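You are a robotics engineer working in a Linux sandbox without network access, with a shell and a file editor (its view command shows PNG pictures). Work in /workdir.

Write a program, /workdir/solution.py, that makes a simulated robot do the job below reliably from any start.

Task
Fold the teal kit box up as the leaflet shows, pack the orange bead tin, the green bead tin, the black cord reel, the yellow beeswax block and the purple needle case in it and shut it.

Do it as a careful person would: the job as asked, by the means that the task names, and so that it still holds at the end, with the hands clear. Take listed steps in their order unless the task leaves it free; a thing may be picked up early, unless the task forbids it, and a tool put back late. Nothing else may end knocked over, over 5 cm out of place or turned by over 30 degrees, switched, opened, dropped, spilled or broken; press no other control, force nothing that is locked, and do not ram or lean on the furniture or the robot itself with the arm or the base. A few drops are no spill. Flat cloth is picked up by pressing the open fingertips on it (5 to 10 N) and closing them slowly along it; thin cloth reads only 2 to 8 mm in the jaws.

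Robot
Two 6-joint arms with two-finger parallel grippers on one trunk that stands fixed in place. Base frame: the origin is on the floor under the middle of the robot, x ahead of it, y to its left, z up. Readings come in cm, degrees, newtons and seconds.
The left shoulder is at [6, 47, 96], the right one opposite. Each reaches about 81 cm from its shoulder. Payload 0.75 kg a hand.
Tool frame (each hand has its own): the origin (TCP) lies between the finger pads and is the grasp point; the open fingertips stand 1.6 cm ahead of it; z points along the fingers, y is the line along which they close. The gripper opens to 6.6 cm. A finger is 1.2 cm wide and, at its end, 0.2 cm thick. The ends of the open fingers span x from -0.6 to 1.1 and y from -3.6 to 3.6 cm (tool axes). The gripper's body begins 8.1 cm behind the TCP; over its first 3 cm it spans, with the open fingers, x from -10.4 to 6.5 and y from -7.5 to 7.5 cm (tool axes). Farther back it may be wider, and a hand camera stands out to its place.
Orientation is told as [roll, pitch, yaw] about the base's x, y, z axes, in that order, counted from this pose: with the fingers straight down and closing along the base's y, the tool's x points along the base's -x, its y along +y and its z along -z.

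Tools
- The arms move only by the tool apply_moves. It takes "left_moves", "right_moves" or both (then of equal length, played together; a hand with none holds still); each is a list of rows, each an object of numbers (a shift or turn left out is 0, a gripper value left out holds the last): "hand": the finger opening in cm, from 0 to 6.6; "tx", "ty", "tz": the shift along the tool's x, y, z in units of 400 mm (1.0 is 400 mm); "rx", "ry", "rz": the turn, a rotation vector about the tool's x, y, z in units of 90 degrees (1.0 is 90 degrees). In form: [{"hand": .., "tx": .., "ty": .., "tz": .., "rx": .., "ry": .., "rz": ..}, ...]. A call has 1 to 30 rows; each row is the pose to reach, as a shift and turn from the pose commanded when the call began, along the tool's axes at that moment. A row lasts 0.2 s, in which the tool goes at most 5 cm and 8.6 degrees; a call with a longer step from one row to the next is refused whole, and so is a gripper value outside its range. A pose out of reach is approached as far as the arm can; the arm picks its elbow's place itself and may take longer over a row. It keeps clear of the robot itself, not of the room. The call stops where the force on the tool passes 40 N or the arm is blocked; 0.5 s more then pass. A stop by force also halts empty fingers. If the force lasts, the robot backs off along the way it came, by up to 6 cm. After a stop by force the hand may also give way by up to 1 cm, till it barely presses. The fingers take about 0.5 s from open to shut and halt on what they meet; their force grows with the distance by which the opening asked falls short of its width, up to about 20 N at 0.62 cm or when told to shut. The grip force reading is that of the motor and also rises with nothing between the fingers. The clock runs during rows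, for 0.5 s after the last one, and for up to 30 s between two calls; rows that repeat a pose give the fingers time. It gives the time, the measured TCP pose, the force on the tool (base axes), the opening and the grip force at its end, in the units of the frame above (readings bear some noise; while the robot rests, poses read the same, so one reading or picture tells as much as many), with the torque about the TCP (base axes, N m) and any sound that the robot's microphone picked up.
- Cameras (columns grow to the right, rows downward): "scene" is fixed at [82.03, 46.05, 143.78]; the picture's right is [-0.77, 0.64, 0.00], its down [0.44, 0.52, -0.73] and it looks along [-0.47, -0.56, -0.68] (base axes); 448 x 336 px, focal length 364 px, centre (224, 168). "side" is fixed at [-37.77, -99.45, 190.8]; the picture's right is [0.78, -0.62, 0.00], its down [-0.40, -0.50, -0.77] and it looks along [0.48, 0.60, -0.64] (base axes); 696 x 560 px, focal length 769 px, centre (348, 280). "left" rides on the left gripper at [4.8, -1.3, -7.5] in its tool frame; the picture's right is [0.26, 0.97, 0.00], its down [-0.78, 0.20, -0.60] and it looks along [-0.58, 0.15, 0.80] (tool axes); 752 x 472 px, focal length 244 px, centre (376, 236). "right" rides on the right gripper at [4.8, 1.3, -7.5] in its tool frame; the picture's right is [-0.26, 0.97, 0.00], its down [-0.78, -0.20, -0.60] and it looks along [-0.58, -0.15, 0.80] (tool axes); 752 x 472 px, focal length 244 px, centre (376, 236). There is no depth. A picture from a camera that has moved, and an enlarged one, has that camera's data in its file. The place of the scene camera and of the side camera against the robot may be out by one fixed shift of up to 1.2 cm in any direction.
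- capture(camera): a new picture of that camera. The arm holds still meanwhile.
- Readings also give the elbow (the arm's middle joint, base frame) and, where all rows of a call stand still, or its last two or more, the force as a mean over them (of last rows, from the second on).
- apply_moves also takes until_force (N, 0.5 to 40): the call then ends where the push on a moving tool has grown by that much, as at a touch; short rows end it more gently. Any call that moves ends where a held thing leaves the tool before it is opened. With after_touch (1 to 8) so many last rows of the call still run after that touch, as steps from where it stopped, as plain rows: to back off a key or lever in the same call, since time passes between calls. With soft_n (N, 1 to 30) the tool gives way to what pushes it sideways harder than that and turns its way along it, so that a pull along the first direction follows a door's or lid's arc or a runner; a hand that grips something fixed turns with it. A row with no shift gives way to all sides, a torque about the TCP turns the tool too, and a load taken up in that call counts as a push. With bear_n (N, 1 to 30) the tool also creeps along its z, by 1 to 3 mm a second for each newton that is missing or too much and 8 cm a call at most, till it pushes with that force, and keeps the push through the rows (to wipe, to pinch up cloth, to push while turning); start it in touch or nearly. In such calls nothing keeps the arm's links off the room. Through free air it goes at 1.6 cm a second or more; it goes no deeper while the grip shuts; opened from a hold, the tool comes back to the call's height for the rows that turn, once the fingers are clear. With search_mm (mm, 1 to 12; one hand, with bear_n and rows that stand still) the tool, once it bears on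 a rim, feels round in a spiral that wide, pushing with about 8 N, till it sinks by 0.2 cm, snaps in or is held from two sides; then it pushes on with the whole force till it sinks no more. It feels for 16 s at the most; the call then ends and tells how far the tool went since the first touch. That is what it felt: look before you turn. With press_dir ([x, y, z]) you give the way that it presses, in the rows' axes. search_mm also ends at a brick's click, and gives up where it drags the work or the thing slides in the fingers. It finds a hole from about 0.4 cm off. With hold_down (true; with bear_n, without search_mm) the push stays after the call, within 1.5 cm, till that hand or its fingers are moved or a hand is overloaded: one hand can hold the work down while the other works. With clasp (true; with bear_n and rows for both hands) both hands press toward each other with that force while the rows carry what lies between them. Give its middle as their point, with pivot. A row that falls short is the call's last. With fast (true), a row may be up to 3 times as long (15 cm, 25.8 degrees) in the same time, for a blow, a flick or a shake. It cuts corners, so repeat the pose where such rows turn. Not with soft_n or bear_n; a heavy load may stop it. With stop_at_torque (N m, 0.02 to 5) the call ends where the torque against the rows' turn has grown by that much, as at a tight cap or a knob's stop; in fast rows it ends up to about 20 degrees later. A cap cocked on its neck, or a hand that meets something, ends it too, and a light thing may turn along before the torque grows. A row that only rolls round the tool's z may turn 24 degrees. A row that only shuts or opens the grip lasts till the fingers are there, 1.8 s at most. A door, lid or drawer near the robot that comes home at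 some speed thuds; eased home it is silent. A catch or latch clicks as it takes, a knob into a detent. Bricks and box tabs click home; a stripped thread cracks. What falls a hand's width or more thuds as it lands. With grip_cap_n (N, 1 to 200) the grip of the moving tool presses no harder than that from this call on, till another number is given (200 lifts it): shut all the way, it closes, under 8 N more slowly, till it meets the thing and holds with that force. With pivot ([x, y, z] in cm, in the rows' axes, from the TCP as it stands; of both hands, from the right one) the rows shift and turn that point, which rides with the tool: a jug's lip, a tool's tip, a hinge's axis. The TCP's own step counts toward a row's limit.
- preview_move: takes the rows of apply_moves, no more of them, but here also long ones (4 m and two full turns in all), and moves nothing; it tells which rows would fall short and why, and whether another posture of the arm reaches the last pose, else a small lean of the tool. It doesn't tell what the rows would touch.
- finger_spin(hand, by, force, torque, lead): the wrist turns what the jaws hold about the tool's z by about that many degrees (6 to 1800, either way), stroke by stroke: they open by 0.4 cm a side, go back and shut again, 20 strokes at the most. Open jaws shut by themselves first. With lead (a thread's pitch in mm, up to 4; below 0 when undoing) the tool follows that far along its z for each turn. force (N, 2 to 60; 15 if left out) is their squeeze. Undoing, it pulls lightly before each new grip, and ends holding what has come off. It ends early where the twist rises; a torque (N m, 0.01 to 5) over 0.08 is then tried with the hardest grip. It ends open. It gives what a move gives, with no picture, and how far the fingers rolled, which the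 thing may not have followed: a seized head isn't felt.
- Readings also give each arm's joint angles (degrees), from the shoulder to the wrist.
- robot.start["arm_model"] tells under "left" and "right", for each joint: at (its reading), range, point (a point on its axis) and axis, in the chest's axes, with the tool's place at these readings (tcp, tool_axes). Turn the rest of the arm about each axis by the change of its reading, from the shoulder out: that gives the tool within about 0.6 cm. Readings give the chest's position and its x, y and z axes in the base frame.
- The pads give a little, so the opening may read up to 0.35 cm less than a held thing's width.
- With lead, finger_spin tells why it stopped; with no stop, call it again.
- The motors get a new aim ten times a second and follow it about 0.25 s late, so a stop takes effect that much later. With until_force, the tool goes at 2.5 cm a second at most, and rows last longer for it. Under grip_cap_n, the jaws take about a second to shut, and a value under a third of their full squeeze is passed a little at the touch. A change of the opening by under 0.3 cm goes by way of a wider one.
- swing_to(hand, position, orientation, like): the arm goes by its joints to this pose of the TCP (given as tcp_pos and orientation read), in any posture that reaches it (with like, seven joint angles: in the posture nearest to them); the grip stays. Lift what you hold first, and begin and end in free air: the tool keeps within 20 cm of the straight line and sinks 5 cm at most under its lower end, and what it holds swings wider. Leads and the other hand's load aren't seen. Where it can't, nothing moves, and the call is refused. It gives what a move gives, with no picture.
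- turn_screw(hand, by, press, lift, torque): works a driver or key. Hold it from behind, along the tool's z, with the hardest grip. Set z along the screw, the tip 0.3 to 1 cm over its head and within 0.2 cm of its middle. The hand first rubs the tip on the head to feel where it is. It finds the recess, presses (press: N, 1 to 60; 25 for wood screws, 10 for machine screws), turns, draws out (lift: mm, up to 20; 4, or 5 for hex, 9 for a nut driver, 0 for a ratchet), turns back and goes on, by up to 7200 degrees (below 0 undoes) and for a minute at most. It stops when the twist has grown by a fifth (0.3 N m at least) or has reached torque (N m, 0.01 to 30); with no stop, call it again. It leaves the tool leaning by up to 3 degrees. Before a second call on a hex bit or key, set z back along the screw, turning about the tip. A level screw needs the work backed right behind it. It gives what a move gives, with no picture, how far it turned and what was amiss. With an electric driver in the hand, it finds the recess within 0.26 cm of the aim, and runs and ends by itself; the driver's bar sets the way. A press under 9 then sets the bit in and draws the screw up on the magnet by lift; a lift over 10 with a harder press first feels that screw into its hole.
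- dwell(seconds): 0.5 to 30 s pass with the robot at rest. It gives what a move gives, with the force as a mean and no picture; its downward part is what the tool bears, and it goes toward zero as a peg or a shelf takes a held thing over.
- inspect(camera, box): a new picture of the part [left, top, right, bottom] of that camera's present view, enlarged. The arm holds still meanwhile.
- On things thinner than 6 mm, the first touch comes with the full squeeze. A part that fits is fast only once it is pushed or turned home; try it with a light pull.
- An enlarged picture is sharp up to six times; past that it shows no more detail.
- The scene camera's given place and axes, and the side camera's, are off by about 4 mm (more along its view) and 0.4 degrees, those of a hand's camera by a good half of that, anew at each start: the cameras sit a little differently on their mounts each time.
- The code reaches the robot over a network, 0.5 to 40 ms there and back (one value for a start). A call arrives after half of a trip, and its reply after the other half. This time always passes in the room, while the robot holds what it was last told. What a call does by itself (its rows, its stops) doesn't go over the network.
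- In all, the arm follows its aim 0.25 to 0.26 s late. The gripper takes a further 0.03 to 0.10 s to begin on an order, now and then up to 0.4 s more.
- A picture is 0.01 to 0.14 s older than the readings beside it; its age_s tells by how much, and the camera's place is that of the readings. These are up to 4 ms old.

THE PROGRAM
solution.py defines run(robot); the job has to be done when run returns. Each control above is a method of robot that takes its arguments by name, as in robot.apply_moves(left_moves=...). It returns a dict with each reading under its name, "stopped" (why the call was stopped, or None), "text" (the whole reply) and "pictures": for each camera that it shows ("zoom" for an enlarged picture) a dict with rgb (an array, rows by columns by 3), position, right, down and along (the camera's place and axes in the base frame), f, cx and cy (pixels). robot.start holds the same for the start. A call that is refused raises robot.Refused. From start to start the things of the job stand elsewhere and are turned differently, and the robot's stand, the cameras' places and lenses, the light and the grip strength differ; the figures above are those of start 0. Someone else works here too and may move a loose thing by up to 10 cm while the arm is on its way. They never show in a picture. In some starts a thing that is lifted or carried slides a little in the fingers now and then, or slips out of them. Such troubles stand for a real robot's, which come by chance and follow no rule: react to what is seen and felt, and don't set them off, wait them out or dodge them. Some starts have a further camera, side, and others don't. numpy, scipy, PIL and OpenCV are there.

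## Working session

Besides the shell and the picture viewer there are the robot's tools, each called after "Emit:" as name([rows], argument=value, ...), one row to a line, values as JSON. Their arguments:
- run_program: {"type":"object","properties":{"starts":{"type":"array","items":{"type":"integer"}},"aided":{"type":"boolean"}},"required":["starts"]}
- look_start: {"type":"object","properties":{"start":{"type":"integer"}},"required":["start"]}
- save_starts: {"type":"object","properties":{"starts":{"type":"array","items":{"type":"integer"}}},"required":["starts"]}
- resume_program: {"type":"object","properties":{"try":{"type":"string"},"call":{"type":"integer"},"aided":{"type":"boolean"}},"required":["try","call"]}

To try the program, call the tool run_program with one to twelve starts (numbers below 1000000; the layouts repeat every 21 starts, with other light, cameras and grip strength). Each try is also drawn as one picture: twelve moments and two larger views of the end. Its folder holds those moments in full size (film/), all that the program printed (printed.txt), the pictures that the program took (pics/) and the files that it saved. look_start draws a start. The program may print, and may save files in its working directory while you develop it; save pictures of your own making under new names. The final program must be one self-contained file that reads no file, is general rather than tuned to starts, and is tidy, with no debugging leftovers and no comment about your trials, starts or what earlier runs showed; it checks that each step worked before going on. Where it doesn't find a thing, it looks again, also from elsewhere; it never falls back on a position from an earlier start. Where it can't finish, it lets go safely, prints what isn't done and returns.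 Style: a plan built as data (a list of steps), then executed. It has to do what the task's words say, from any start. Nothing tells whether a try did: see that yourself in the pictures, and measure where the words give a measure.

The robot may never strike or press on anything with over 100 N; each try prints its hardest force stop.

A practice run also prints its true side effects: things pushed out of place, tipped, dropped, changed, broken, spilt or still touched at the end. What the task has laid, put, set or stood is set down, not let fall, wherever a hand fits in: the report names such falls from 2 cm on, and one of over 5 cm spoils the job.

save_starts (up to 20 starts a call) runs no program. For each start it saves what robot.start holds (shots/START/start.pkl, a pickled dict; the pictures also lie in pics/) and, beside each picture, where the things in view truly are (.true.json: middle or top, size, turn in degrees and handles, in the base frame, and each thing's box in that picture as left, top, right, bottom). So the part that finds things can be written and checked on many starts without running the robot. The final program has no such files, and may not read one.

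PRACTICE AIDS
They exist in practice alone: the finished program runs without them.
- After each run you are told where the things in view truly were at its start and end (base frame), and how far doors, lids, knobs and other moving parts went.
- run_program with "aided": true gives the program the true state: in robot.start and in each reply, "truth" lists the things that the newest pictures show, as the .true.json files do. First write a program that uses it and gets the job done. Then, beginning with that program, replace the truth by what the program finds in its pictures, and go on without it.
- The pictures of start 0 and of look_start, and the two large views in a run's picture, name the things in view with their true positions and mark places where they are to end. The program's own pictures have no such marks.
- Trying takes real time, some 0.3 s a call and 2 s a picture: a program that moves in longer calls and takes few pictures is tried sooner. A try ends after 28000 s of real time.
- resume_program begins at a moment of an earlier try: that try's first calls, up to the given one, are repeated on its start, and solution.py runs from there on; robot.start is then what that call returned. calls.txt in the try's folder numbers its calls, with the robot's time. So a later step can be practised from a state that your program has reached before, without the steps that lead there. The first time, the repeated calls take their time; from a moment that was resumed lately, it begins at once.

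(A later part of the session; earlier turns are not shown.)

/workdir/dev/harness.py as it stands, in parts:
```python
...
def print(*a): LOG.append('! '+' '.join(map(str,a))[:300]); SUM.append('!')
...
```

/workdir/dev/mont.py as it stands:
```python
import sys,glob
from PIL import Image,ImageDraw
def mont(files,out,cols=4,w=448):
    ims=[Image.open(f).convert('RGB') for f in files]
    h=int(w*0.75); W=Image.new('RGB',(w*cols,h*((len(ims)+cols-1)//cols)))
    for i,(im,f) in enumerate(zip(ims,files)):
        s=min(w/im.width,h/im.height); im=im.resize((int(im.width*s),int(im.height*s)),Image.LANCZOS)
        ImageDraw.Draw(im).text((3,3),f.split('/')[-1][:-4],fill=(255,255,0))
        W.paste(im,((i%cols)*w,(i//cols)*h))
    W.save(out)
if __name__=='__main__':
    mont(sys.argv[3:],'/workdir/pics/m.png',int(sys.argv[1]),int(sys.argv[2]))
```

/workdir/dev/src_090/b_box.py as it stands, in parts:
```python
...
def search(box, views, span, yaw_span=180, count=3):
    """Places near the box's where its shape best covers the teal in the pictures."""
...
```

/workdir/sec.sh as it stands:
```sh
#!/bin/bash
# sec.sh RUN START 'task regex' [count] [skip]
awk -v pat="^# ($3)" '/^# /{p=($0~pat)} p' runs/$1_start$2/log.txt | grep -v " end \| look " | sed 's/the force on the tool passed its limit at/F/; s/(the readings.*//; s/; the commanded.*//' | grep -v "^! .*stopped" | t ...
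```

View /workdir/runs/091_start4/film.png

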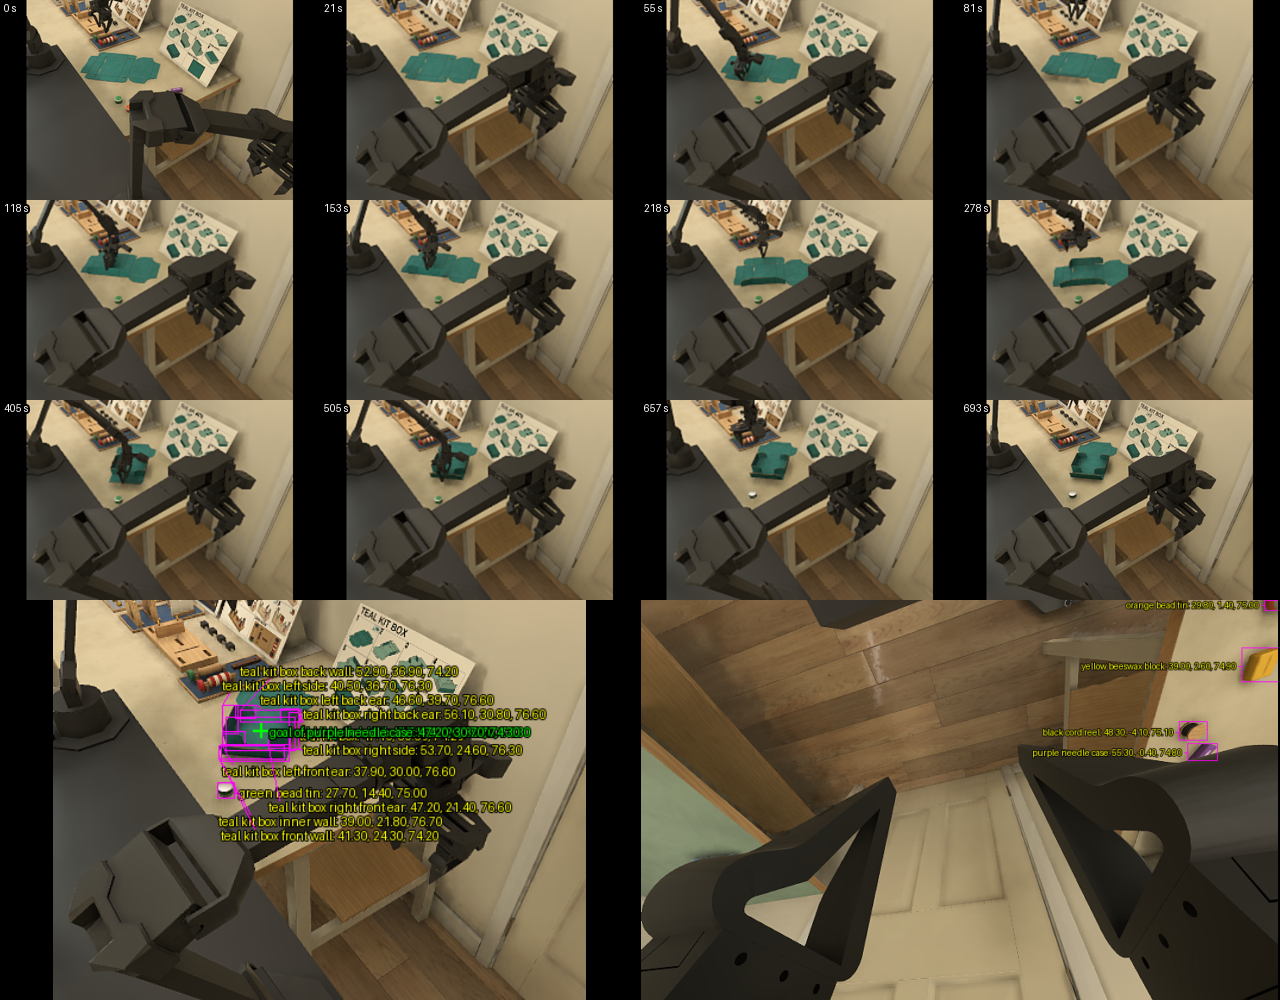

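```bash
cd /workdir && for s in 0 3 8 10 14; do echo "== $s"; grep -n "aside\|carry\|measured\|in the hand\|^# \(yel\|pur\|ora\|gre\|bla\)\|heard.*thud" runs/091_start$s/log.txt | sed 's/|.*//' | awk '{ if ($3=="carry") printf " [%s]", $4; else printf "\n%s", substr($0,1,110) }' ; echo; done
```

```text
== 0

18:  STOP stopped in row 19 (left hand): the held thing left the tool; the commanded pose is now the measured 
35:  STOP stopped in row 5 (left hand): the held thing left the tool; the commanded pose is now the measured o
150:  STOP stopped in row 4 (left hand): the held thing left the tool; the commanded pose is now the measured 
151:  STOP stopped in row 1 (left hand): the held thing left the tool; the commanded pose is now the measured 
209:  STOP stopped in row 4 (left hand): the held thing left the tool; the commanded pose is now the measured 
270:# yellow beeswax block call 538 t=989
271:  542 measured right [51.36,-20.47,27.28] [51.76,-20.57,45.0] [29.0,5.0,45.0] w6.61 g0 F-0/2  [2.73] [2.73] [2.73]
279:# yellow beeswax block call 555 t=1014
280:  557 measured left [29.0,5.0,45.0] [28.98,4.88,45.0] [31.0,17.37,-0.17] w6.61 g0 F1/3  [2.73] [2.73] [2.73]
289:# purple needle case call 571 t=1034
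290:  574 measured right [59.7,-13.2,29.03] [60.65,-14.03,33.02] [34.0,5.0,45.0] w6.61 g0 F1/4  [1.93] [1.93] [1.93]
298:# purple needle case call 591 t=1062
299:  593 measured left [34.0,5.0,45.0] [34.0,5.0,45.0] [37.5,16.87,1.05] w6.61 g0 F1/2  [1.93] [1.93] [1.93]
307:# orange bead tin call 611 t=1085
308:  614 measured right [44.25,-22.25,9.99] [44.3,-21.9,90.0] [29.0,5.0,15.0] w6.61 g0 F1/3  [3.60] [3.60] [3.60]
316:# orange bead tin call 627 t=1109
317:  629 measured left [29.0,5.0,15.0] [28.68,4.96,63.43] [30.43,20.62,-284.24] w6.61 g0 F1/2  [3.57] [3.57] [3.57]
326:# green bead tin call 643 t=1130
327:  646 measured right [33.75,-22.5,-26.07] [34.1,-22.05,0.0] [29.0,5.0,-30.0] w6.58 g0 F2/3  [0.00]
329:! green bead tin: the green bead tin isn't in the hand
334:# green bead tin call 664 t=1155
335:  666 measured right [41.12,-18.12,-84.61] [40.98,-18.03,45.0] [31.5,2.5,-90.0] w6.61 g0 F1/3  [3.60] [3.60] [3.60]
343:# green bead tin call 685 t=1181
344:  687 measured left [31.5,2.5,-90.0] [31.5,2.35,90.0] [38.65,20.64,-89.1] w6.58 g0 F2/3  [3.57] [3.57] [3.57]
352:# black cord reel call 701 t=1201
353:  704 measured right [54.12,-14.12,-36.18] [54.05,-14.02,116.57] [34.0,5.0,-30.0] w6.58 g0 F1/2  [2.69] [2.69] [2.69]
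361:# black cord reel call 717 t=1224
362:  719 measured left [34.0,5.0,-30.0] [34.05,5.25,0.0] [34.56,20.93,-29.18] w6.58 g0 F2/2  [2.62] [2.62] [2.62]
375:  STOP stopped in row 7 (left hand): the held thing left the tool; the commanded pose is now the measured 
385:  STOP stopped in row 6 (left hand): the held thing left the tool; the commanded pose is now the measured 
== 3

42:  STOP stopped in row 4 (left hand): the held thing left the tool; the commanded pose is now the measured o
57:  STOP stopped in row 4 (left hand): the held thing left the tool; the commanded pose is now the measured o
66:  STOP stopped in row 24 (left hand): the held thing left the tool; the commanded pose is now the measured 
168:  STOP stopped in row 4 (left hand): the held thing left the tool; the commanded pose is now the measured 
170:  STOP stopped in row 3 (left hand): the held thing left the tool; the commanded pose is now the measured 
218:! left wing: stopped in row 25 (left hand): the force on the tool passed its limit at 40 N (the readings a
235:  STOP stopped in row 4 (left hand): the held thing left the tool; the commanded pose is now the measured 
289:# yellow beeswax block call 580 t=1073
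290:  584 measured right [47.76,-4.98,16.87] [48.45,-5.22,23.2] [31.5,-6.61,0.0] w6.60 g0 F1/2  [2.73] [2.73] [2.73]
298:# yellow beeswax block call 599 t=1100
299:  601 measured left [31.5,-6.61,0.0] [31.35,-6.66,180.0] [32.04,7.23,-40.17] w6.60 g0 F1/2  [2.73] [2.73] [2.73]
307:# purple needle case call 614 t=1119
308:  617 measured right [58.04,-10.08,-10.1] [59.09,-10.85,176.42] [36.82,2.97,140.86] w6.60 g0 F0/3  [0.00]
310:! purple needle case: the purple needle case isn't in the hand
315:# purple needle case call 629 t=1139
316:  632 measured right [50.97,-4.81,51.9] None [29.0,-6.61,135.0] w6.60 g0 F2/3 
317:  634 measured right [51.38,-6.03,-0.89] [53.13,-6.08,180.0] [29.0,-6.61,135.0] w6.60 g0 F-3/3 
318:  636 measured right [53.13,-6.08,0.0] [54.08,-6.19,178.73] [29.0,-6.61,135.0] w6.60 g0 F1/3  [1.94] [1.94] [1.94]
326:# purple needle case call 652 t=1171
327:  654 measured left [29.0,-6.61,135.0] [29.38,-7.38,136.4] [37.0,2.89,140.96] w6.60 g0 F2/2  [1.94] [1.94] [1.94]
335:# orange bead tin call 670 t=1192
336:  673 measured right [35.22,-17.33,83.59] [35.17,-16.03,180.0] [33.86,10.78,35.83] w6.60 g0 F4/4  [3.59] [3.59] [3.59]
344:# green bead tin call 686 t=1216
345:  689 measured right [43.12,-15.62,80.02] [43.3,-14.55,135.0] [40.11,5.63,50.63] w6.58 g0 F2/3  [3.59] [3.59] [3.59]
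353:# black cord reel call 706 t=1243
354:  709 measured right [27.84,-24.11,-81.71] [27.82,-23.74,135.0] [29.0,-4.11,-435.0] w6.58 g0 F2/2  [2.64] [2.64] [2.64]
362:# black cord reel call 726 t=1270
363:  728 measured left [29.0,-4.11,-435.0] [29.75,-4.01,180.0] [37.37,8.19,-113.88] w6.60 g0 F1/2  [2.64] [2.64] [2.64]
377:  STOP stopped in row 7 (left hand): the held thing left the tool; the commanded pose is now the measured 
380:  STOP stopped in row 1 (left hand): the held thing left the tool; the commanded pose is now the measured 
== 8

14:  STOP stopped in row 15 (left hand): the held thing left the tool; the commanded pose is now the measured 
33:  STOP stopped in row 30 (left hand): the held thing left the tool; the commanded pose is now the measured 
41:  STOP stopped in row 28 (left hand): the held thing left the tool; the commanded pose is now the measured 
49:  STOP stopped in row 27 (left hand): the held thing left the tool; the commanded pose is now the measured 
70:  STOP stopped in row 13 (left hand): the held thing left the tool; the commanded pose is now the measured 
79:  STOP stopped in row 13 (left hand): the held thing left the tool; the commanded pose is now the measured 
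88:  STOP stopped in row 19 (left hand): the held thing left the tool; the commanded pose is now the measured 
97:  197 aside purple needle case 376 w6.61 g0 F-0/-0 
98:  200 measured right [55.18,-13.83,42.44] [56.35,-14.82,41.42] [59.0,-20.62,45.0] w6.61 g0 F1/2 
99:  202 measured right [56.35,-14.82,41.42] [56.37,-14.89,41.19] [59.0,-20.62,45.0] w6.61 g0 F0/2  [1.93] [1.93] [1.93]
213:  STOP stopped in row 2 (left hand): the held thing left the tool; the commanded pose is now the measured 
216:  STOP stopped in row 3 (left hand): the held thing left the tool; the commanded pose is now the measured 
278:  STOP stopped in row 4 (left hand): the held thing left the tool; the commanded pose is now the measured 
320:  608 aside yellow beeswax block 280 w6.61 g0 F-0/-0 
321:  612 measured right [29.11,-16.45,-88.1] [28.76,-16.65,90.0] [46.5,-8.12,270.0] w6.61 g0 F2/3  [2.73] [2.73] [2.73]
338:# yellow beeswax block call 670 t=1217
339:  674 measured right [46.5,-8.12,270.0] [46.65,-7.98,90.0] [29.59,3.57,-31.01] w6.61 g0 F-0/2  [2.73] [2.73] [2.73]
347:# purple needle case call 692 t=1248
348:  695 measured right [59.0,-20.62,45.0] [59.13,-20.7,46.12] [35.3,0.09,-31.0] w6.61 g0 F1/3  [1.93] [1.93] [1.93]
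356:# orange bead tin call 714 t=1279
357:  717 measured right [42.38,-20.62,-59.71] [42.42,-20.11,26.57] [31.39,7.3,-60.98] w6.61 g0 F2/2  [0.00]
359:! orange bead tin: the orange bead tin isn't in the hand
364:# orange bead tin call 736 t=1306
365:  738 measured right [47.62,-20.5,-43.17] [47.45,-20.33,45.0] [31.36,7.35,-46.02] w6.58 g0 F1/2  [3.57] [3.57] [3.57]
373:# green bead tin call 751 t=1328
374:  754 measured right [36.18,-13.62,-56.01] [35.37,-14.6,63.43] [38.4,3.11,-61.05] w6.58 g0 F1/3  [3.57] [3.57] [3.57]
382:# black cord reel call 771 t=1355
383:  774 measured right [49.1,-15.47,-51.09] [49.45,-15.72,45.0] [31.5,-10.62,-45.0] w6.58 g0 F1/3  [2.62] [2.62] [2.62]
391:# black cord reel call 795 t=1387
392:  798 measured left [31.6,-10.4,-58.15] [31.55,-10.2,90.0] [35.01,5.49,-1.03] w6.61 g0 F1/2  [2.83] [2.94] [2.83]
406:  STOP stopped in row 7 (left hand): the held thing left the tool; the commanded pose is now the measured 
411:  STOP stopped in row 6 (left hand): the held thing left the tool; the commanded pose is now the measured 
413:  STOP stopped in row 4 (left hand): the held thing left the tool; the commanded pose is now the measured 
== 10

21:  STOP stopped in row 30 (left hand): the held thing left the tool; the commanded pose is now the measured 
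29:  STOP stopped in row 29 (left hand): the held thing left the tool; the commanded pose is now the measured 
51:  STOP stopped in row 13 (left hand): the held thing left the tool; the commanded pose is now the measured 
66:  STOP stopped in row 30 (left hand): the held thing left the tool; the commanded pose is now the measured 
74:  STOP stopped in row 27 (left hand): the held thing left the tool; the commanded pose is now the measured 
135:  267 aside green bead tin 96 w6.58 g0 F-2/-0 
136:  269 measured left [40.25,7.25,-32.99] [40.4,7.45,63.43] [29.0,61.87,-30.0] w6.58 g0 F1/0  [3.58] [3.58] [3.58]
140:  282 aside black cord reel 88 w6.58 g0 F-5/-1 
141:  284 measured left [33.02,1.96,81.64] [33.27,2.11,180.0] [34.0,61.87,75.0] w6.58 g0 F-0/-0  [2.65] [2.65] [2.65]
166:  STOP stopped in row 3 (left hand): the held thing left the tool; the commanded pose is now the measured 
212:  STOP stopped in row 4 (left hand): the held thing left the tool; the commanded pose is now the measured 
254:  502 aside green bead tin 208 w6.60 g0 F2/0 
255:  504 measured left [29.0,61.87,-30.0] [29.04,61.85,63.43] [34.0,4.37,-30.0] w6.60 g0 F-2/-0  [3.58] [3.58] [3.58]
259:  518 aside black cord reel 168 w6.58 g0 F-5/-0 
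260:  520 measured left [34.0,61.87,75.0] [34.15,62.07,180.0] [39.0,4.37,75.0] w6.58 g0 F-2/1  [0.00]
262:! back wall: the black cord reel isn't in the hand
270:  531 aside black cord reel 168 w6.59 g0 F-4/-0 
271:  533 measured left [34.15,62.07,75.0] None [39.0,4.37,75.0] w6.59 g0 F-3/-1 
272:  535 measured left [26.79,66.0,-74.76] [25.74,65.7,180.0] [39.0,4.37,-165.0] w6.59 g0 F-3/-0  [2.62] [2.62] [2.62]
287:# yellow beeswax block call 580 t=1050
288:  582 measured left [53.16,5.54,84.96] [53.71,5.74,90.0] [35.85,14.61,170.18] w6.60 g0 F1/1  [2.74] [2.74] [2.74]
297:# purple needle case call 601 t=1078
298:  603 measured left [60.32,3.52,31.5] [61.16,4.4,29.05] [29.0,-0.63,315.0] w6.60 g0 F2/0  [5.74] [5.74] [5.74]
306:# purple needle case call 625 t=1106
307:  628 measured left [29.69,-1.22,-43.77] [29.16,-0.59,135.0] [42.34,13.24,-7.98] w6.60 g0 F1/3  [1.93] [1.93] [1.93]
316:# orange bead tin call 645 t=1132
317:  647 measured left [45.54,-0.63,-7.83] [45.83,-0.85,129.81] [35.91,18.38,-23.11] w6.60 g0 F2/1  [3.60] [3.60] [3.60]
326:# green bead tin call 669 t=1161
327:  671 measured left [34.0,4.37,-30.0] [33.75,4.42,45.0] [43.79,17.51,7.62] w6.59 g0 F2/0  [3.59] [3.59] [3.59]
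335:# black cord reel call 685 t=1182
336:  687 measured left [39.0,4.37,-165.0] [39.03,4.11,26.57] [39.71,18.48,-172.41] w6.59 g0 F1/1  [2.74] [2.74] [2.74]
348:  STOP stopped in row 7 (left hand): the held thing left the tool; the commanded pose is now the measured 
353:  STOP stopped in row 6 (left hand): the held thing left the tool; the commanded pose is now the measured 
== 14

7:  STOP stopped in row 4 (left hand): the held thing left the tool; the commanded pose is now the measured on
22:  STOP stopped in row 30 (left hand): the held thing left the tool; the commanded pose is now the measured 
49:  STOP stopped in row 25 (left hand): the held thing left the tool; the commanded pose is now the measured 
50:  STOP stopped in row 10 (left hand): the held thing left the tool; the commanded pose is now the measured 
58:  STOP stopped in row 22 (left hand): the held thing left the tool; the commanded pose is now the measured 
143:  STOP stopped in row 3 (left hand): the held thing left the tool; the commanded pose is now the measured 
145:  STOP stopped in row 3 (left hand): the held thing left the tool; the commanded pose is now the measured 
201:  STOP stopped in row 4 (left hand): the held thing left the tool; the commanded pose is now the measured 
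216:  452 aside yellow beeswax block 320 w6.59 g0 F-4/1 
217:  456 measured right [28.09,-19.14,-31.09] [27.8,-19.78,157.62] [46.5,-7.14,315.0] w6.60 g0 F3/2  [2.74] [2.74] [2.74]
234:# yellow beeswax block call 511 t=918
235:  515 measured right [46.5,-7.14,315.0] [46.75,-7.29,135.0] [29.69,3.64,-31.1] w6.60 g0 F1/2  [2.74] [2.74] [2.74]
243:# purple needle case call 531 t=946
244:  534 measured right [48.27,-19.64,77.09] [48.69,-19.93,74.05] [35.08,-0.4,149.4] w6.60 g0 F2/2  [1.94] [1.94] [1.94]
252:# orange bead tin call 551 t=975
253:  554 measured right [36.52,-17.09,3.9] [36.71,-16.46,63.44] [31.17,6.85,-0.62] w6.60 g0 F3/3  [3.59] [3.59] [3.59]
261:# green bead tin call 569 t=1000
262:  572 measured right [55.62,-17.88,37.44] [55.77,-17.32,0.0] [38.18,2.63,44.38] w6.59 g0 F1/3  [3.59] [3.59] [3.59]
270:# black cord reel call 588 t=1028
271:  590 measured left [28.12,-5.5,77.27] [28.76,-5.25,56.98] [34.78,4.99,-345.68] w6.59 g0 F-0/2  [2.54] [2.54] [2.54]
290:  STOP stopped in row 4 (left hand): the held thing left the tool; the commanded pose is now the measured 
295:  STOP stopped in row 7 (left hand): the held thing left the tool; the commanded pose is now the measured 
308:! lid: stopped in row 9 (left hand): the force on the tool passed its limit at 40 N (the readings are from
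```

```bash
cd /workdir && sed -n 270,330p runs/091_start14/log.txt | cut -c1-210; ls runs/091_start14/pics | grep png | tail -32 | tr '\n' ' '
```

```text
# black cord reel call 588 t=1028
  590 measured left [28.12,-5.5,77.27] [28.76,-5.25,56.98] [34.78,4.99,-345.68] w6.59 g0 F-0/2 |  @33.2,2.5,-31 t0
  594 carry 2.54 w2.54 g10 F2/1 |  @33.5,3.0,-33 t0
  595 carry 2.54 w2.54 g10 F-4/1 |  @33.5,3.0,-33 t0
  596 carry 2.54 w2.54 g10 F-3/1 |  @33.5,3.0,-33 t0
  605 look 0 0.93 [] w6.57 g0 F-3/1 |  @33.5,3.0,-33 t0
= est FW90 WT83 IW96 BW36 FL55 LS90 LF90 LB86 LW99 RS90 RF90 RB85 RW95 @33.9,3.4,-32
= tru FW89 WT95 IW84 BW37 FL54 LS90 LF90 LB86 LW99 RS90 RF90 RB85 RW96 @33.5,3.0,-33 t0
  605 end w6.57 g0 F-3/1 |  @33.5,3.0,-33 t0
# lid call 605 t=1051
  605 route [34.0,16.0,0.0] 2.57 7.80 1 w6.57 g0 F-3/1 | BW37 LID-0 FL54 @33.5,3.0,-33 t0
  614 look 0 0.94 [] w6.60 g0 F2/0 | BW37 LID-0 FL54 @33.6,15.4,-1 t0
  622 hold [-0.33,0.13,-0.16] 20.10 w3.48 g0 F20/-3 | BW37 LID-0 FL54 @33.6,15.4,-1 t0
variant tip
  628 over [[-5.08,17.99],[-0.33,13.42]] w6.60 g0 F0/18 | BW37 LID6 FL54 @33.6,15.1,-2 t0
  634 bend [[-3.0,17.1],[-0.27,14.0]] w4.12 g0 F-4/18 | BW37 LID7 FL67 @33.6,15.1,-2 t0
  637 bend [[-3.3,16.6],[-0.46,14.15]] w3.76 g1 F-2/17 | BW37 LID8 FL78 @33.6,15.1,-2 t0
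  639 bend [[-3.48,16.3],[-0.44,14.12]] w3.74 g1 F-1/17 | BW37 LID8 FL84 @33.6,15.1,-2 t0
  642 bend [[-3.42,16.08],[-0.5,14.23]] w3.46 g0 F4/17 | BW37 LID8 FL88 @33.6,15.1,-2 t0
  645 bend [[-3.0,15.23],[-0.44,13.79]] w2.94 g3 F2/19 | BW37 LID8 FL111 @33.6,15.1,-2 t0
  STOP stopped in row 4 (left hand): the held thing left the tool; the commanded pose is now the measured one
  651 bend [[-2.65,15.24],[-0.48,13.9]] w2.55 g3 F1/22 | BW37 LID8 FL114 @33.7,15.2,-2 t0
  654 lead 126 [[-7.95,12.32],[-5.45,12.35]] LW99 RW96  w2.50 g2 F3/22 | BW37 LID34 FL113 @33.7,15.2,-1 t0
  657 lead 144 [[-9.87,9.32],[-7.51,10.15]] LW99 RW96  w2.51 g2 F3/22 | BW37 LID58 FL112 @33.7,15.2,-1 t0
  660 lead 158 [[-10.76,6.65],[-8.66,8.02]] LW99 RW96  w2.51 g2 F3/-5 | BW37 LID73 FL104 @33.5,15.5,-2 t0
  STOP stopped in row 7 (left hand): the held thing left the tool; the commanded pose is now the measured one
  664 lead 168 [[-10.96,5.15],[-9.16,6.83]] LW99 RW96  w2.46 g0 F4/0 | BW37 LID82 FL91 @33.5,16.0,-2 t0
! lid: the lid doesn't follow the fingers
  673 look 0 0.90 [1.5,1.58,2.32] w6.57 g0 F3/2 | BW86 LID82 FL91 @33.5,16.0,-2 t0
  675 look 1 0.93 [0.46,0.41,0.52] w6.57 g0 F-4/1 | BW86 LID82 FL91 @33.5,16.0,-2 t0
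= est FW90 WT83 IW96 BW86 LID81 FL73 LS90 LF90 LB85 LW99 RS90 RF90 RB85 RW97 @33.7,16.3,-1
= tru FW89 WT94 IW85 BW86 LID82 FL91 LS90 LF90 LB89 LW99 RS90 RF90 RB89 RW95 @33.5,16.0,-2 t0
  675 end w6.57 g0 F-4/1 | BW86 LID82 FL91 @33.5,16.0,-2 t0
# lid call 675 t=1133
  683 hold [-0.23,-0.33,-0.28] 23.80 w3.46 g0 F24/2 | BW86 LID80 FL93 @33.5,16.0,-2 t0
variant edge
  687 over [[-15.73,5.18],[-9.2,4.73]] w6.55 g0 F3/22 | BW86 LID92 FL88 @33.5,16.0,-2 t0
  STOP stopped in row 9 (left hand): the force on the tool passed its limit at 40 N (the readings are from after the stop) (hand on the o
! lid: stopped in row 9 (left hand): the force on the tool passed its limit at 40 N (the readings are from after the stop) (hand on the other arm); the commanded pose is now the measured one
  STOP stopped in row 2 (right hand): the force on the tool passed its limit at 40 N (the readings are from after the stop) (hand on the 
  STOP stopped in row 2 (right hand): the force on the tool passed its limit at 40 N (the readings are from after the stop) (hand on the 
  698 look 0 0.96 [0.85,1.04,1.05] w6.55 g0 F1/3 | BW87 LID91 FL88 @33.5,16.1,-2 t0
= est FW90 WT83 IW96 BW87 LID90 FL64 LS90 LF90 LB85 LW99 RS90 RF90 RB85 RW97 @33.7,16.5,-1
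= tru FW89 WT94 IW85 BW87 LID91 FL88 LS90 LF90 LB89 LW99 RS90 RF90 RB89 RW95 @33.5,16.1,-2 t0
  698 end w6.55 g0 F1/3 | BW87 LID91 FL88 @33.5,16.1,-2 t0
# fin call 698 t=1167
508_right.png 524_zoom.png 533_zoom.png 543_zoom.png 562_zoom.png 564_zoom.png 569_right.png 585_zoom.png 588_right.png 606_zoom.png 609_right.png 624_zoom.png 627_right.png 644_zoom.png 646_left.png 661_zoom.png 670_zoom.png 685_right.png 691_right.png 694_right.png 696_right.png 699_right.png 702_right.png 708_right.png 711_right.png 714_right.png 717_right.png 721_right.png 730_zoom.png 732_zoom.png 745_right.png 756_zoom.png 
```

```bash
cd /workdir && P=runs/091_start14/pics; python3 dev/mont.py 2 700 $P/646_left.png $P/661_zoom.png $P/670_zoom.png $P/644_zoom.png
```

```text
(no output)
```

View /workdir/pics/m.png

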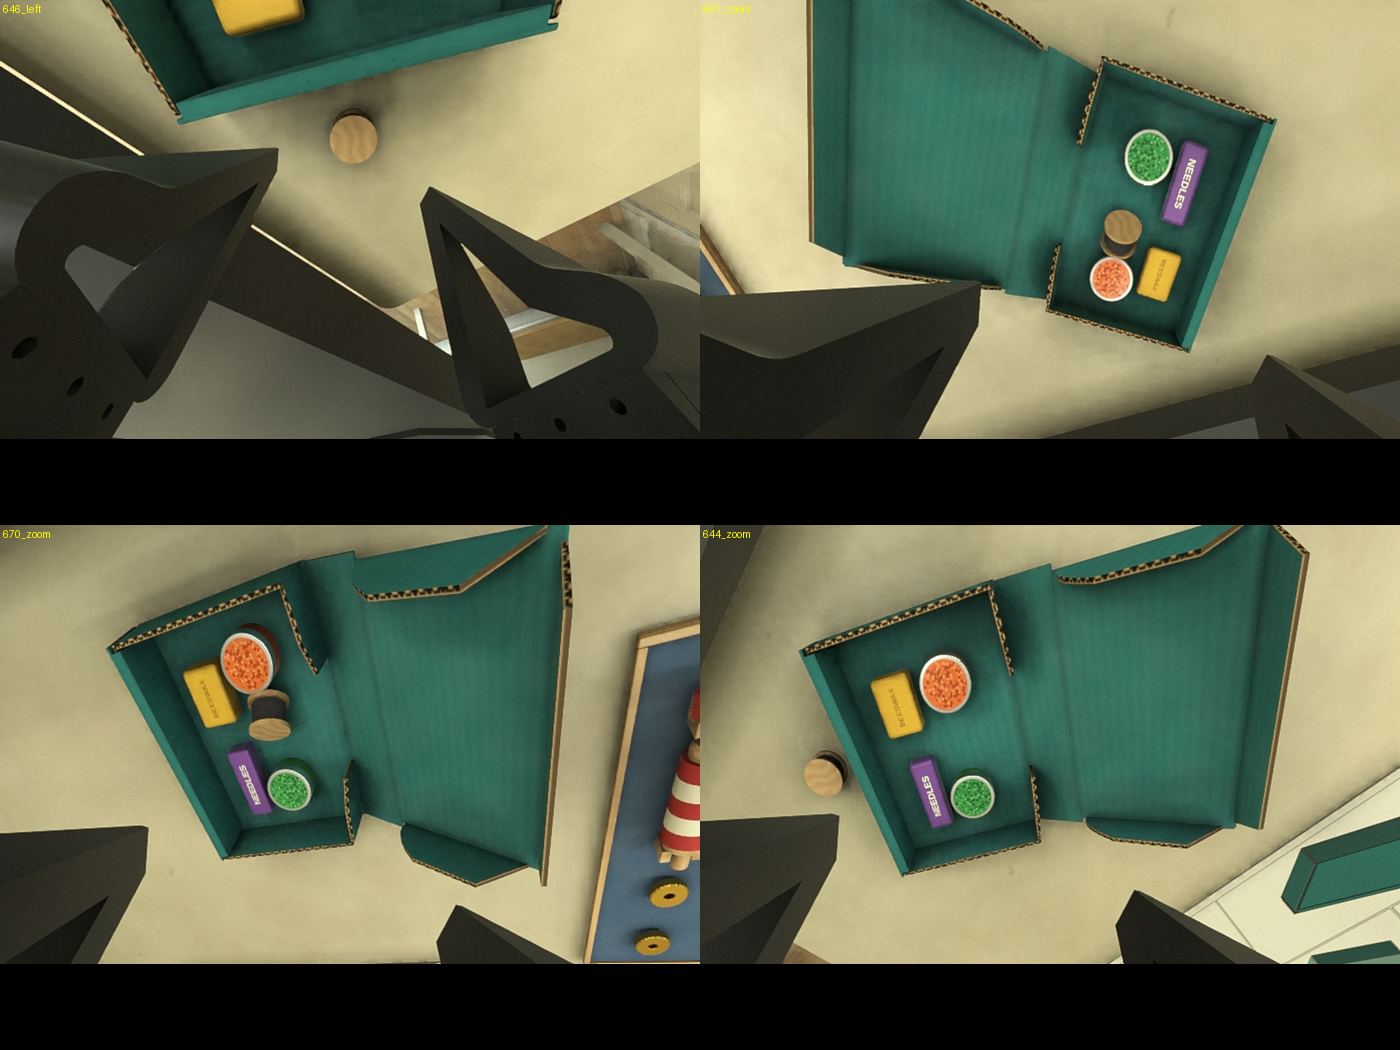

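```bash
cd /workdir && python3 - <<'EOF'
import glob,re
n=0
for f in sorted(glob.glob('runs/0[89]*_start*/log.txt')):
    L=open(f).read().split('\n'); c=sum(' carry ' in l for l in L)
    for i,l in enumerate(L):
        if "in the hand" in l:
            ws=[re.search(r'carry (\S+)',x)[1] for x in L[max(0,i-5):i] if ' carry ' in x]
            print(f.split('/')[1],c//3,ws,l[:60])
    n+=c//3
print(n)
EOF
P=runs/091_start4/pics; ls $P | grep png | awk -F_ '$1>315 && $1<345' | tr '\n' ' '
```

```text
083_start2 3 ['0.21'] ! front wall: the yellow beeswax block isn't in the hand
083_start2 3 ['0.02'] ! front wall: the yellow beeswax block isn't in the hand
083_start2 3 ['0.00'] ! front wall: the purple needle case isn't in the hand
087_start3 0 ['0.00'] ! left side: the yellow beeswax block isn't in the hand
088_start4 4 ['2.74', '2.74', '0.00'] ! inner wall: the yellow beeswax block isn't in the hand
090_start6 11 ['0.00'] ! black cord reel: the black cord reel isn't in the hand
090_start7 11 ['1.92', '1.92', '0.00'] ! front wall: the black cord reel isn't in the hand
090_start9 9 ['0.00'] ! yellow beeswax block: the yellow beeswax block isn't in th
091_start0 10 ['0.00'] ! green bead tin: the green bead tin isn't in the hand
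091_start10 10 ['3.58', '3.58', '0.00'] ! back wall: the black cord reel isn't in the hand
091_start12 11 ['0.00'] ! front wall: the orange bead tin isn't in the hand
091_start3 8 ['0.00'] ! purple needle case: the purple needle case isn't in the ha
091_start4 1 ['3.57', '3.69', '0.00'] ! front wall: the green bead tin isn't in the hand
091_start6 11 ['0.00'] ! front wall: the orange bead tin isn't in the hand
091_start8 8 ['0.00'] ! orange bead tin: the orange bead tin isn't in the hand
256
317_left.png 328_zoom.png 331_zoom.png 333_left.png 335_left.png 337_left.png 339_left.png 342_right.png 344_right.png 
```

```bash
cd /workdir && P=runs/091_start4/pics; python3 dev/mont.py 2 700 $P/317_left.png $P/328_zoom.png $P/333_left.png $P/335_left.png; grep -n "aside\|carry\|measured\|in the hand\|heard" runs/088_start4/log.txt | grep -v "held thing" | cut -c1-130 | head -30
```

```text
77:! left front ear: stopped in row 29 (left hand): the force on the tool passed its limit at 40 N (the readings are from after th
123:  255 aside green bead tin 240 w6.57 g0 F-5/0 | FW-0 WT32 IW0 @45.7,29.2,-41 t0
124:  257 measured left [28.73,9.59,55.46] [28.73,9.89,180.0] [31.5,55.94,60.0] w6.57 g0 F-3/0 | FW-0 WT32 IW0 @45.7,29.2,-41 t0
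125:  263 carry 3.59 w3.59 g9 F3/0 | FW-0 WT32 IW0 @45.7,29.2,-41 t0
126:  264 carry 3.59 w3.59 g10 F-4/0 | FW-0 WT32 IW0 @45.7,29.2,-41 t0
127:  265 carry 3.59 w3.59 g9 F1/-0 | FW-0 WT32 IW0 @45.7,29.2,-41 t0
128:  273 aside orange bead tin 184 w6.59 g0 F-4/-0 | FW-0 WT32 IW0 @45.7,29.2,-41 t0
129:  275 measured left [30.18,1.38,-65.9] [30.23,1.87,0.0] [31.5,63.44,-60.0] w6.59 g0 F0/0 | FW-0 WT32 IW0 @45.7,29.2,-41 t0
130:  278 carry 3.59 w3.59 g10 F4/-0 | FW-0 WT32 IW0 @45.7,29.2,-41 t0
131:  279 carry 3.59 w3.59 g10 F-4/0 | FW-0 WT32 IW0 @45.7,29.2,-41 t0
132:  280 carry 3.59 w3.59 g10 F1/1 | FW-0 WT32 IW0 @45.7,29.2,-41 t0
133:  286 aside yellow beeswax block 88 w6.59 g0 F-4/-0 | FW-0 WT32 IW0 @45.7,29.2,-41 t0
134:  289 measured left [39.56,3.21,-0.61] [39.45,2.92,5.19] [59.0,8.44,315.0] w6.59 g0 F2/0 | FW-0 WT32 IW0 @45.7,29.2,-41 t0
135:  292 carry 2.74 w2.74 g11 F2/1 | FW-0 WT32 IW0 @45.7,29.2,-41 t0
136:  293 carry 2.74 w2.74 g9 F-5/0 | FW-0 WT32 IW0 @45.7,29.2,-41 t0
138:  295 carry 0.00 w0.00 g26 F2/-0 | FW-0 WT32 IW0 @45.7,29.2,-41 t0
139:! inner wall: the yellow beeswax block isn't in the hand
146:  300 aside yellow beeswax block 40 w6.59 g0 F1/1 | FW-0 WT32 IW0 @45.7,29.2,-41 t0
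147:  302 measured left [39.45,2.92,5.19] None [59.0,5.94,315.0] w6.59 g0 F3/0 | FW-0 WT32 IW0 @45.7,29.2,-41 t0
148:  304 measured left [43.75,4.88,1.47] [45.01,5.23,173.99] [59.0,5.94,315.0] w6.59 g0 F-4/0 | FW-0 WT32 IW0 @45.7,29.2,-41 t0
149:  310 carry 2.74 w2.74 g10 F1/1 | FW-0 WT32 IW0 @45.7,29.2,-41 t0
150:  311 carry 2.74 w2.74 g10 F-6/-0 | FW-0 WT32 IW0 @45.7,29.2,-41 t0
151:  312 carry 2.74 w2.74 g10 F3/0 | FW-0 WT32 IW0 @45.7,29.2,-41 t0
166:! inner wall: stopped in row 2 (left hand): the force on the tool passed its limit at 40 N (the readings are from after the st
178:! inner wall: stopped in row 8 (left hand): the force on the tool passed its limit at 48 N (the readings are from after the st
189:! inner wall: stopped in row 8 (left hand): the force on the tool passed its limit at 43 N (the readings are from after the st
199:! inner wall: stopped in row 9 (left hand): the force on the tool passed its limit at 40 N (the readings are from after the st
200:  heard thud
201:  heard thud
```

View /workdir/pics/m.png

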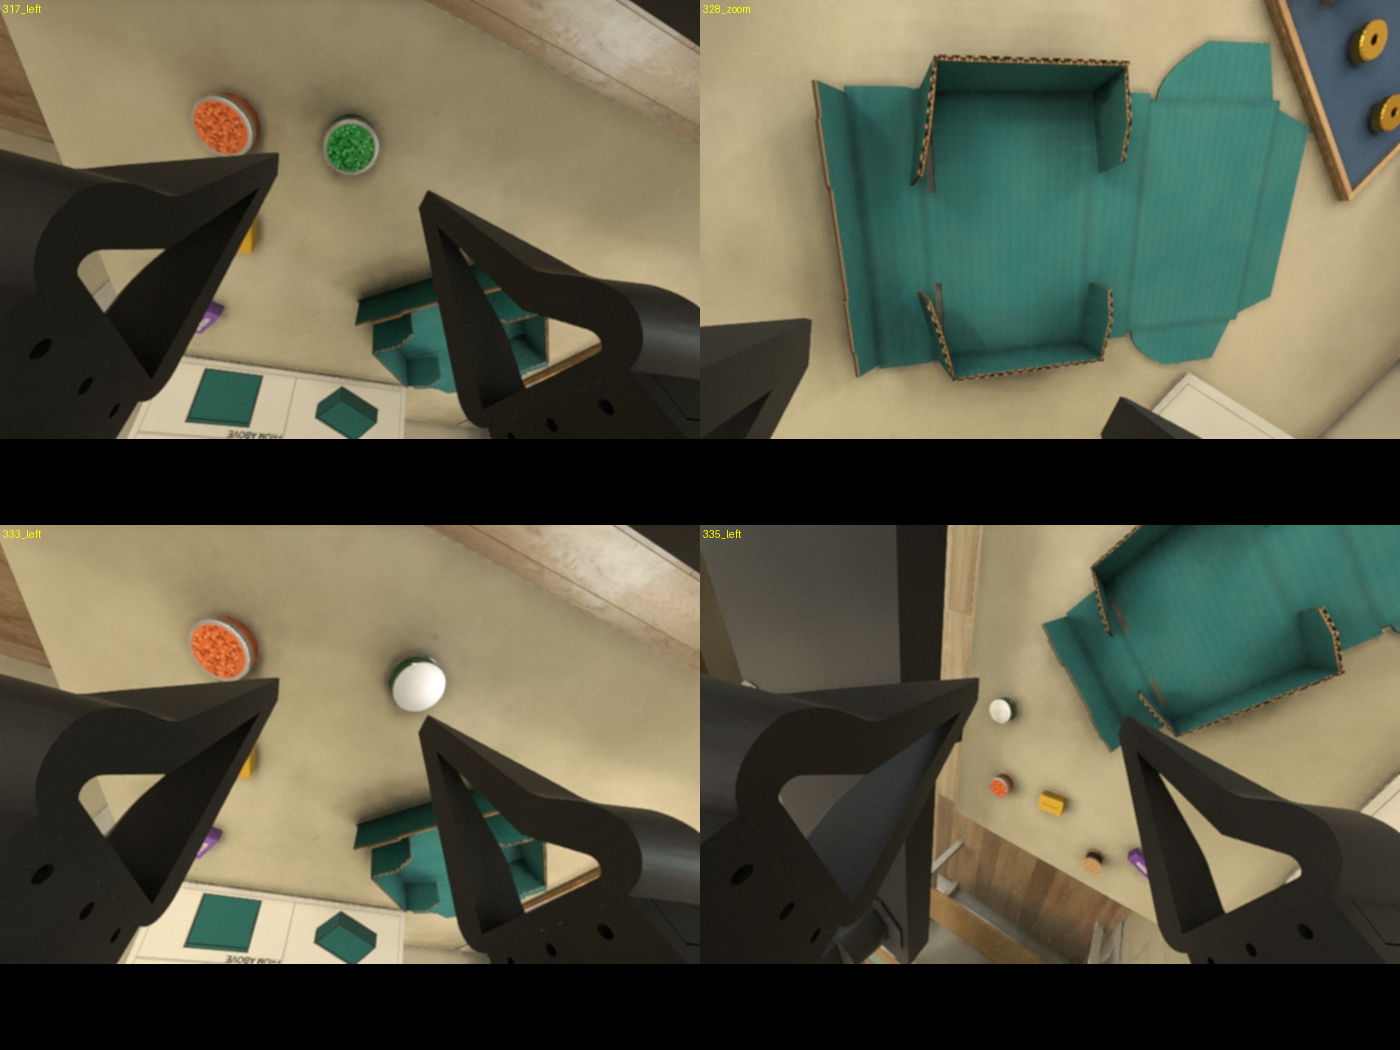

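```bash
cd /workdir && for d in runs/090_start*; do echo "$d: $(tail -1 $d/printed.txt | sed 's/.*IW96//' | cut -c1-200)"; done; cat lid.sh; ./lid.sh 091 12 'lid' 40 | cut -c1-170; sed -n '/^class Shut/,/^class Pack/p' dev/src_090/d_tasks.py
```

```text
runs/090_start0:  LW6 LW62 LW100 RW35 RW67 RW97 FL33 FL54 BW41 yellow- yellow+ purple- purple+ orange- orange+ green- green+ black- black+ ! LID37 ! LID43 ! LID39 ! LID45 TROUBLE the lid doesn't stay as it should | ca
runs/090_start1:  LW35 LW68 LW100 RW37 RW68 RW97 FL31 FL54 BW40 yellow- yellow+ purple+ orange+ green+ black- black+ ! LID45 ! LID43 ! LID43 ! LID43 TROUBLE the lid doesn't stay as it should | calls 933 t 1578 real 13
runs/090_start2:  LW37 LW68 LW99 RW57 RW94 FL33 FL54 BW42 yellow+ purple- ! purple- ! purple- ! purple- ! purple- ! purple- ! purple- TROUBLE the purple needle case doesn't stay as it should | calls 998 t 1562 real 13
runs/090_start3:  LW7 LW61 LW101 RW35 RW69 RW98 FL33 FL54 BW39 yellow- yellow- yellow- yellow- yellow- yellow+ purple- purple+ orange+ green+ black- black+ ! LID43 ! LID40 ! LID40 ! LID35 TROUBLE the lid doesn't stay 
runs/090_start4:  LW7 LW65 LW99 RW54 RW68 RW97 ! FL-0 FL57 BW28 BW31 BW32 BW33 TROUBLE the back wall doesn't stay as it should | calls 703 t 1206 real 1061 cpu 33
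runs/090_start5:  LW34 LW69 LW101 ! RW5 RW40 RW69 RW98 FL36 FL55 BW2 BW3 BW5 BW5 TROUBLE the back wall doesn't stay as it should | calls 631 t 1171 real 1005 cpu 33
runs/090_start6:  LW58 LW98 RW37 RW68 RW98 FL54 LB87 RB86 BW40 yellow+ purple- purple+ orange+ green- green+ ! black- black+ ! LID36 ! LID41 ! LID46 ! LID46 TROUBLE the lid doesn't stay as it should | calls 957 t 1506
runs/090_start7:  LW33 LW68 LW99 RW37 RW68 RW98 ! FL1 FL35 FL54 BW36 yellow+ purple+ orange+ green+ black+ LID91 | calls 899 t 1494 real 1358 cpu 39
runs/090_start9:  LW38 LW68 LW99 RW40 RW69 RW98 FL35 FL54 BW40 yellow- ! yellow- yellow- yellow+ purple+ orange+ green+ black- black+ ! LID38 ! LID41 ! LID45 ! LID48 TROUBLE the lid doesn't stay as it should | calls 9
#!/bin/bash
# lid.sh RUN START task last first
./sec.sh $1 $2 "$3" 900 | awk -v m=${4:-1} -v k=${5:-1} '/^# /{n++} n>=k&&n<=m' | grep -v "carry\|aside\|measured\|held thing\|dragged" | sed 's/^ *[0-9]* //; s/\[\[\([-0-9.,]*\)\],\[\([-0-9.,]*\)\]\]/(\1 \2)/; s/ | / /; s/  */ /g; s/\([0-9]\.[0-9]\)[0-9]/\1/g; s/FW[0-9]* WT[0-9]* IW[0-9]* //; s/ t0//'
# lid call 801 t=1420
hold [-0.1,-0.0,-0.4] 19.5 w3.5 g0 F20/2 BW38 LID-0 FL52 @36.6,13.7,-6
variant tip
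over (-5.0,18.0 -0.2,13.5) w6.6 g0 F1/19 BW38 LID6 FL52 @36.6,13.8,-6
bend (-2.8,17.0 -0.2,13.9) w4.0 g0 F-2/18 BW38 LID7 FL67 @36.6,13.8,-6
bend (-3.3,16.7 -0.3,14.0) w4.0 g1 F-3/18 BW38 LID8 FL73 @36.6,13.8,-6
bend (-3.5,16.2 -0.5,14.0) w3.7 g1 F-1/18 BW38 LID9 FL84 @36.6,13.8,-6
bend (-3.3,15.9 -0.3,14.0) w3.5 g1 F2/18 BW38 LID9 FL94 @36.6,13.8,-6
bend (-3.1,15.3 -0.4,13.8) w3.1 g1 F4/19 BW38 LID10 FL107 @36.6,13.8,-6
bend (-2.4,15.0 -0.2,13.7) w2.5 g1 F4/18 BW38 LID8 FL122 @36.6,13.8,-6
lead 126 (-7.7,12.1 -5.2,12.1) LW98 RW99 w2.5 g4 F4/18 BW38 LID34 FL125 @36.6,13.8,-6
lead 144 (-9.7,9.1 -7.3,9.9) LW98 RW99 w2.5 g4 F3/18 BW38 LID56 FL124 @36.6,13.8,-6
lead 158 (-10.5,6.5 -8.3,7.9) LW98 RW99 w2.5 g3 F3/-4 BW38 LID70 FL124 @36.5,13.9,-6
lead 168 (-10.8,4.6 -8.9,6.4) LW98 RW99 w2.5 g3 F4/-2 BW38 LID79 FL123 @36.5,13.9,-6
home (-11.8,4.5 -9.0,5.3) LW98 RW99 w2.9 g0 F-3/-4 BW38 LID89 FL89 @36.6,13.9,-5
home (-12.8,5.0 -9.1,5.1) LW98 RW99 w3.6 g0 F-4/-3 BW38 LID91 FL88 @36.4,13.4,-3
home (-12.8,5.2 -9.2,4.5) LW98 RW99 w3.6 g0 F-2/-4 BW38 LID94 FL86 @36.4,13.4,-3
pressed (-12.7,4.9 -9.2,4.1) LW98 RW99 w3.6 g0 F6/-2 BW38 LID96 FL84 @36.4,13.4,-3
= est BW87 LID92 FL61 LS90 LF90 LB84 LW98 RS90 RF90 RB87 RW100 @36.4,13.8,-3
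= tru BW87 LID96 FL84 LS90 LF90 LB89 LW98 RS90 RF90 RB89 RW99 @36.4,13.5,-3
class Shut(BackTask):
    """Pushes the lid over from behind, pinches the flap in under it, leads it down into the box and presses it home.

    The flap is bent in while the lid stands steep, as the back wall would give way to that later.
    """
    name, outcome = 'lid', {'back wall': 89, 'lid': 93, 'flap': 86}
    ON_LID, ON_FLAP, BENT, STEEP = 2.6, 2.3, 118, 118
    HOME = (((-11.9, 5.15), (-9.1, 6.0)), ((-12.8, 5.3), (-9.15, 5.4)), ((-12.9, 5.4), (-9.2, 4.6)))

    def done(self, job):
        return job.box['back wall'] > 78 and job.box['back wall'] + job.box['lid'] > 174 and job.box['flap'] > 60

    def spots(self, box, direction, flap):
        """The fingertips' spots on the flap and on the lid, and their crease, with the lid pushed round to a direction."""
        wall, lid = box['back wall'], box['lid']
        wall = min(90, wall + (direction - wall - lid) * 1.15 / (1 + 0.7 * (18 + lid) / (18 + wall)))
        links = (4.35, wall), (11.8, direction - wall)
        return along_card(*links, (self.ON_FLAP, flap)), along_card(*links, (-self.ON_LID, 0)), along_card(*links)

    def behind(self, section, direction, width=WIDE):
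        inner, outer, crease = self.spots(section.box, direction, max(35, section.box['flap']))
        tilt = np.interp(direction, [80, 105], [0, max(-48, bearing(outer - inner) - 8)])
        return section.outer(outer if direction > 90 else crease - (0, self.ON_LID), tilt, width)

    def pinch(self, section, direction, flap=BENT):
        way = section.astride(*self.spots(section.box, direction, flap)[:2], press=1.5)
        return way.opened(way.grip - np.interp(flap, [55, 105], [0, 0.25]))

    def left_course(self, section):
        return [self.behind(section, 46).shifted(UP * 9), *[self.behind(section, angle) for angle in (46, 80, 105, self.STEEP)],
                *[self.pinch(section, angle) for angle in (self.STEEP, 144, 168)], section.astride(*self.HOME[-1])]

    def bend_flap(self, job, section, direction):
        """Gets the flap and the lid between the fingertips, bent so far that they don't slip out."""
        arm, first = job.left, self.behind(section, direction)
        for count in range(3):
            arm.settle(first, within=0.15, tries=2)
            job.note('over', section.tips(arm))
            ways = [self.pinch(section, direction, flap) for flap in np.linspace(section.box['flap'], self.BENT, 200)]
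            ways = [min(ways, key=lambda way: abs(way.grip - grip)) for grip in np.arange(ways[-1].grip, ways[0].grip, 0.34)[::-1]]
            arm.move(self.behind(section, direction, ways[0].grip + 0.7), hold=1)
            for way in ways:
                arm.move(way.shifted(-UP * 0.2 * count), hold=1)
                job.note('bend', section.tips(arm))
            if arm.squeeze > 2.5:
                return
        raise Trouble('the flap slips from the fingers')

    def lead(self, job, section, first, last):
        arm = job.left
        arm.settle(*[self.pinch(section, angle).opened(None) for angle in np.linspace(first, last, 7)], within=0.25, tries=1)
        job.note('lead', last, section.tips(arm))
        if arm.squeeze < 1.5 or norm(arm.where().point - arm.way.point) > 1:
            raise Trouble("the lid doesn't follow the fingers")

    def work(self, job, section):
        arm, first = job.left, job.box['back wall'] + job.box['lid']
        steep, start = max(self.STEEP, first + 8), self.behind(section, first).shifted(section.out * 1.4)
        job.travel(arm, start.shifted(-10 * start.rot[:, 2]), alone=False)
        arm.move(start, *[self.behind(section, angle) for angle in np.linspace(first, steep, 20)])
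        self.bend_flap(job, section, steep)
        self.lead(job, section, steep, 132)
        self.lead(job, section, 132, 144)
        self.leave(job, 18)
        self.lead(job, section, 144, 158)
        self.lead(job, section, 158, 168)
        for spots in self.HOME:
            arm.settle(section.astride(*spots, press=4), within=0.25, tries=1)
            job.note('home', section.tips(arm))
        arm.move(arm.way.shifted(-UP * 0.4).pushing(-UP * 11), hold=2)
        arm.wait(8)
        job.note('pressed', section.tips(arm))
        arm.move(arm.way.shifted(UP * 1.5).pushing(ZERO), hold=1)
        arm.rise(18)


class Pack(Task):
```

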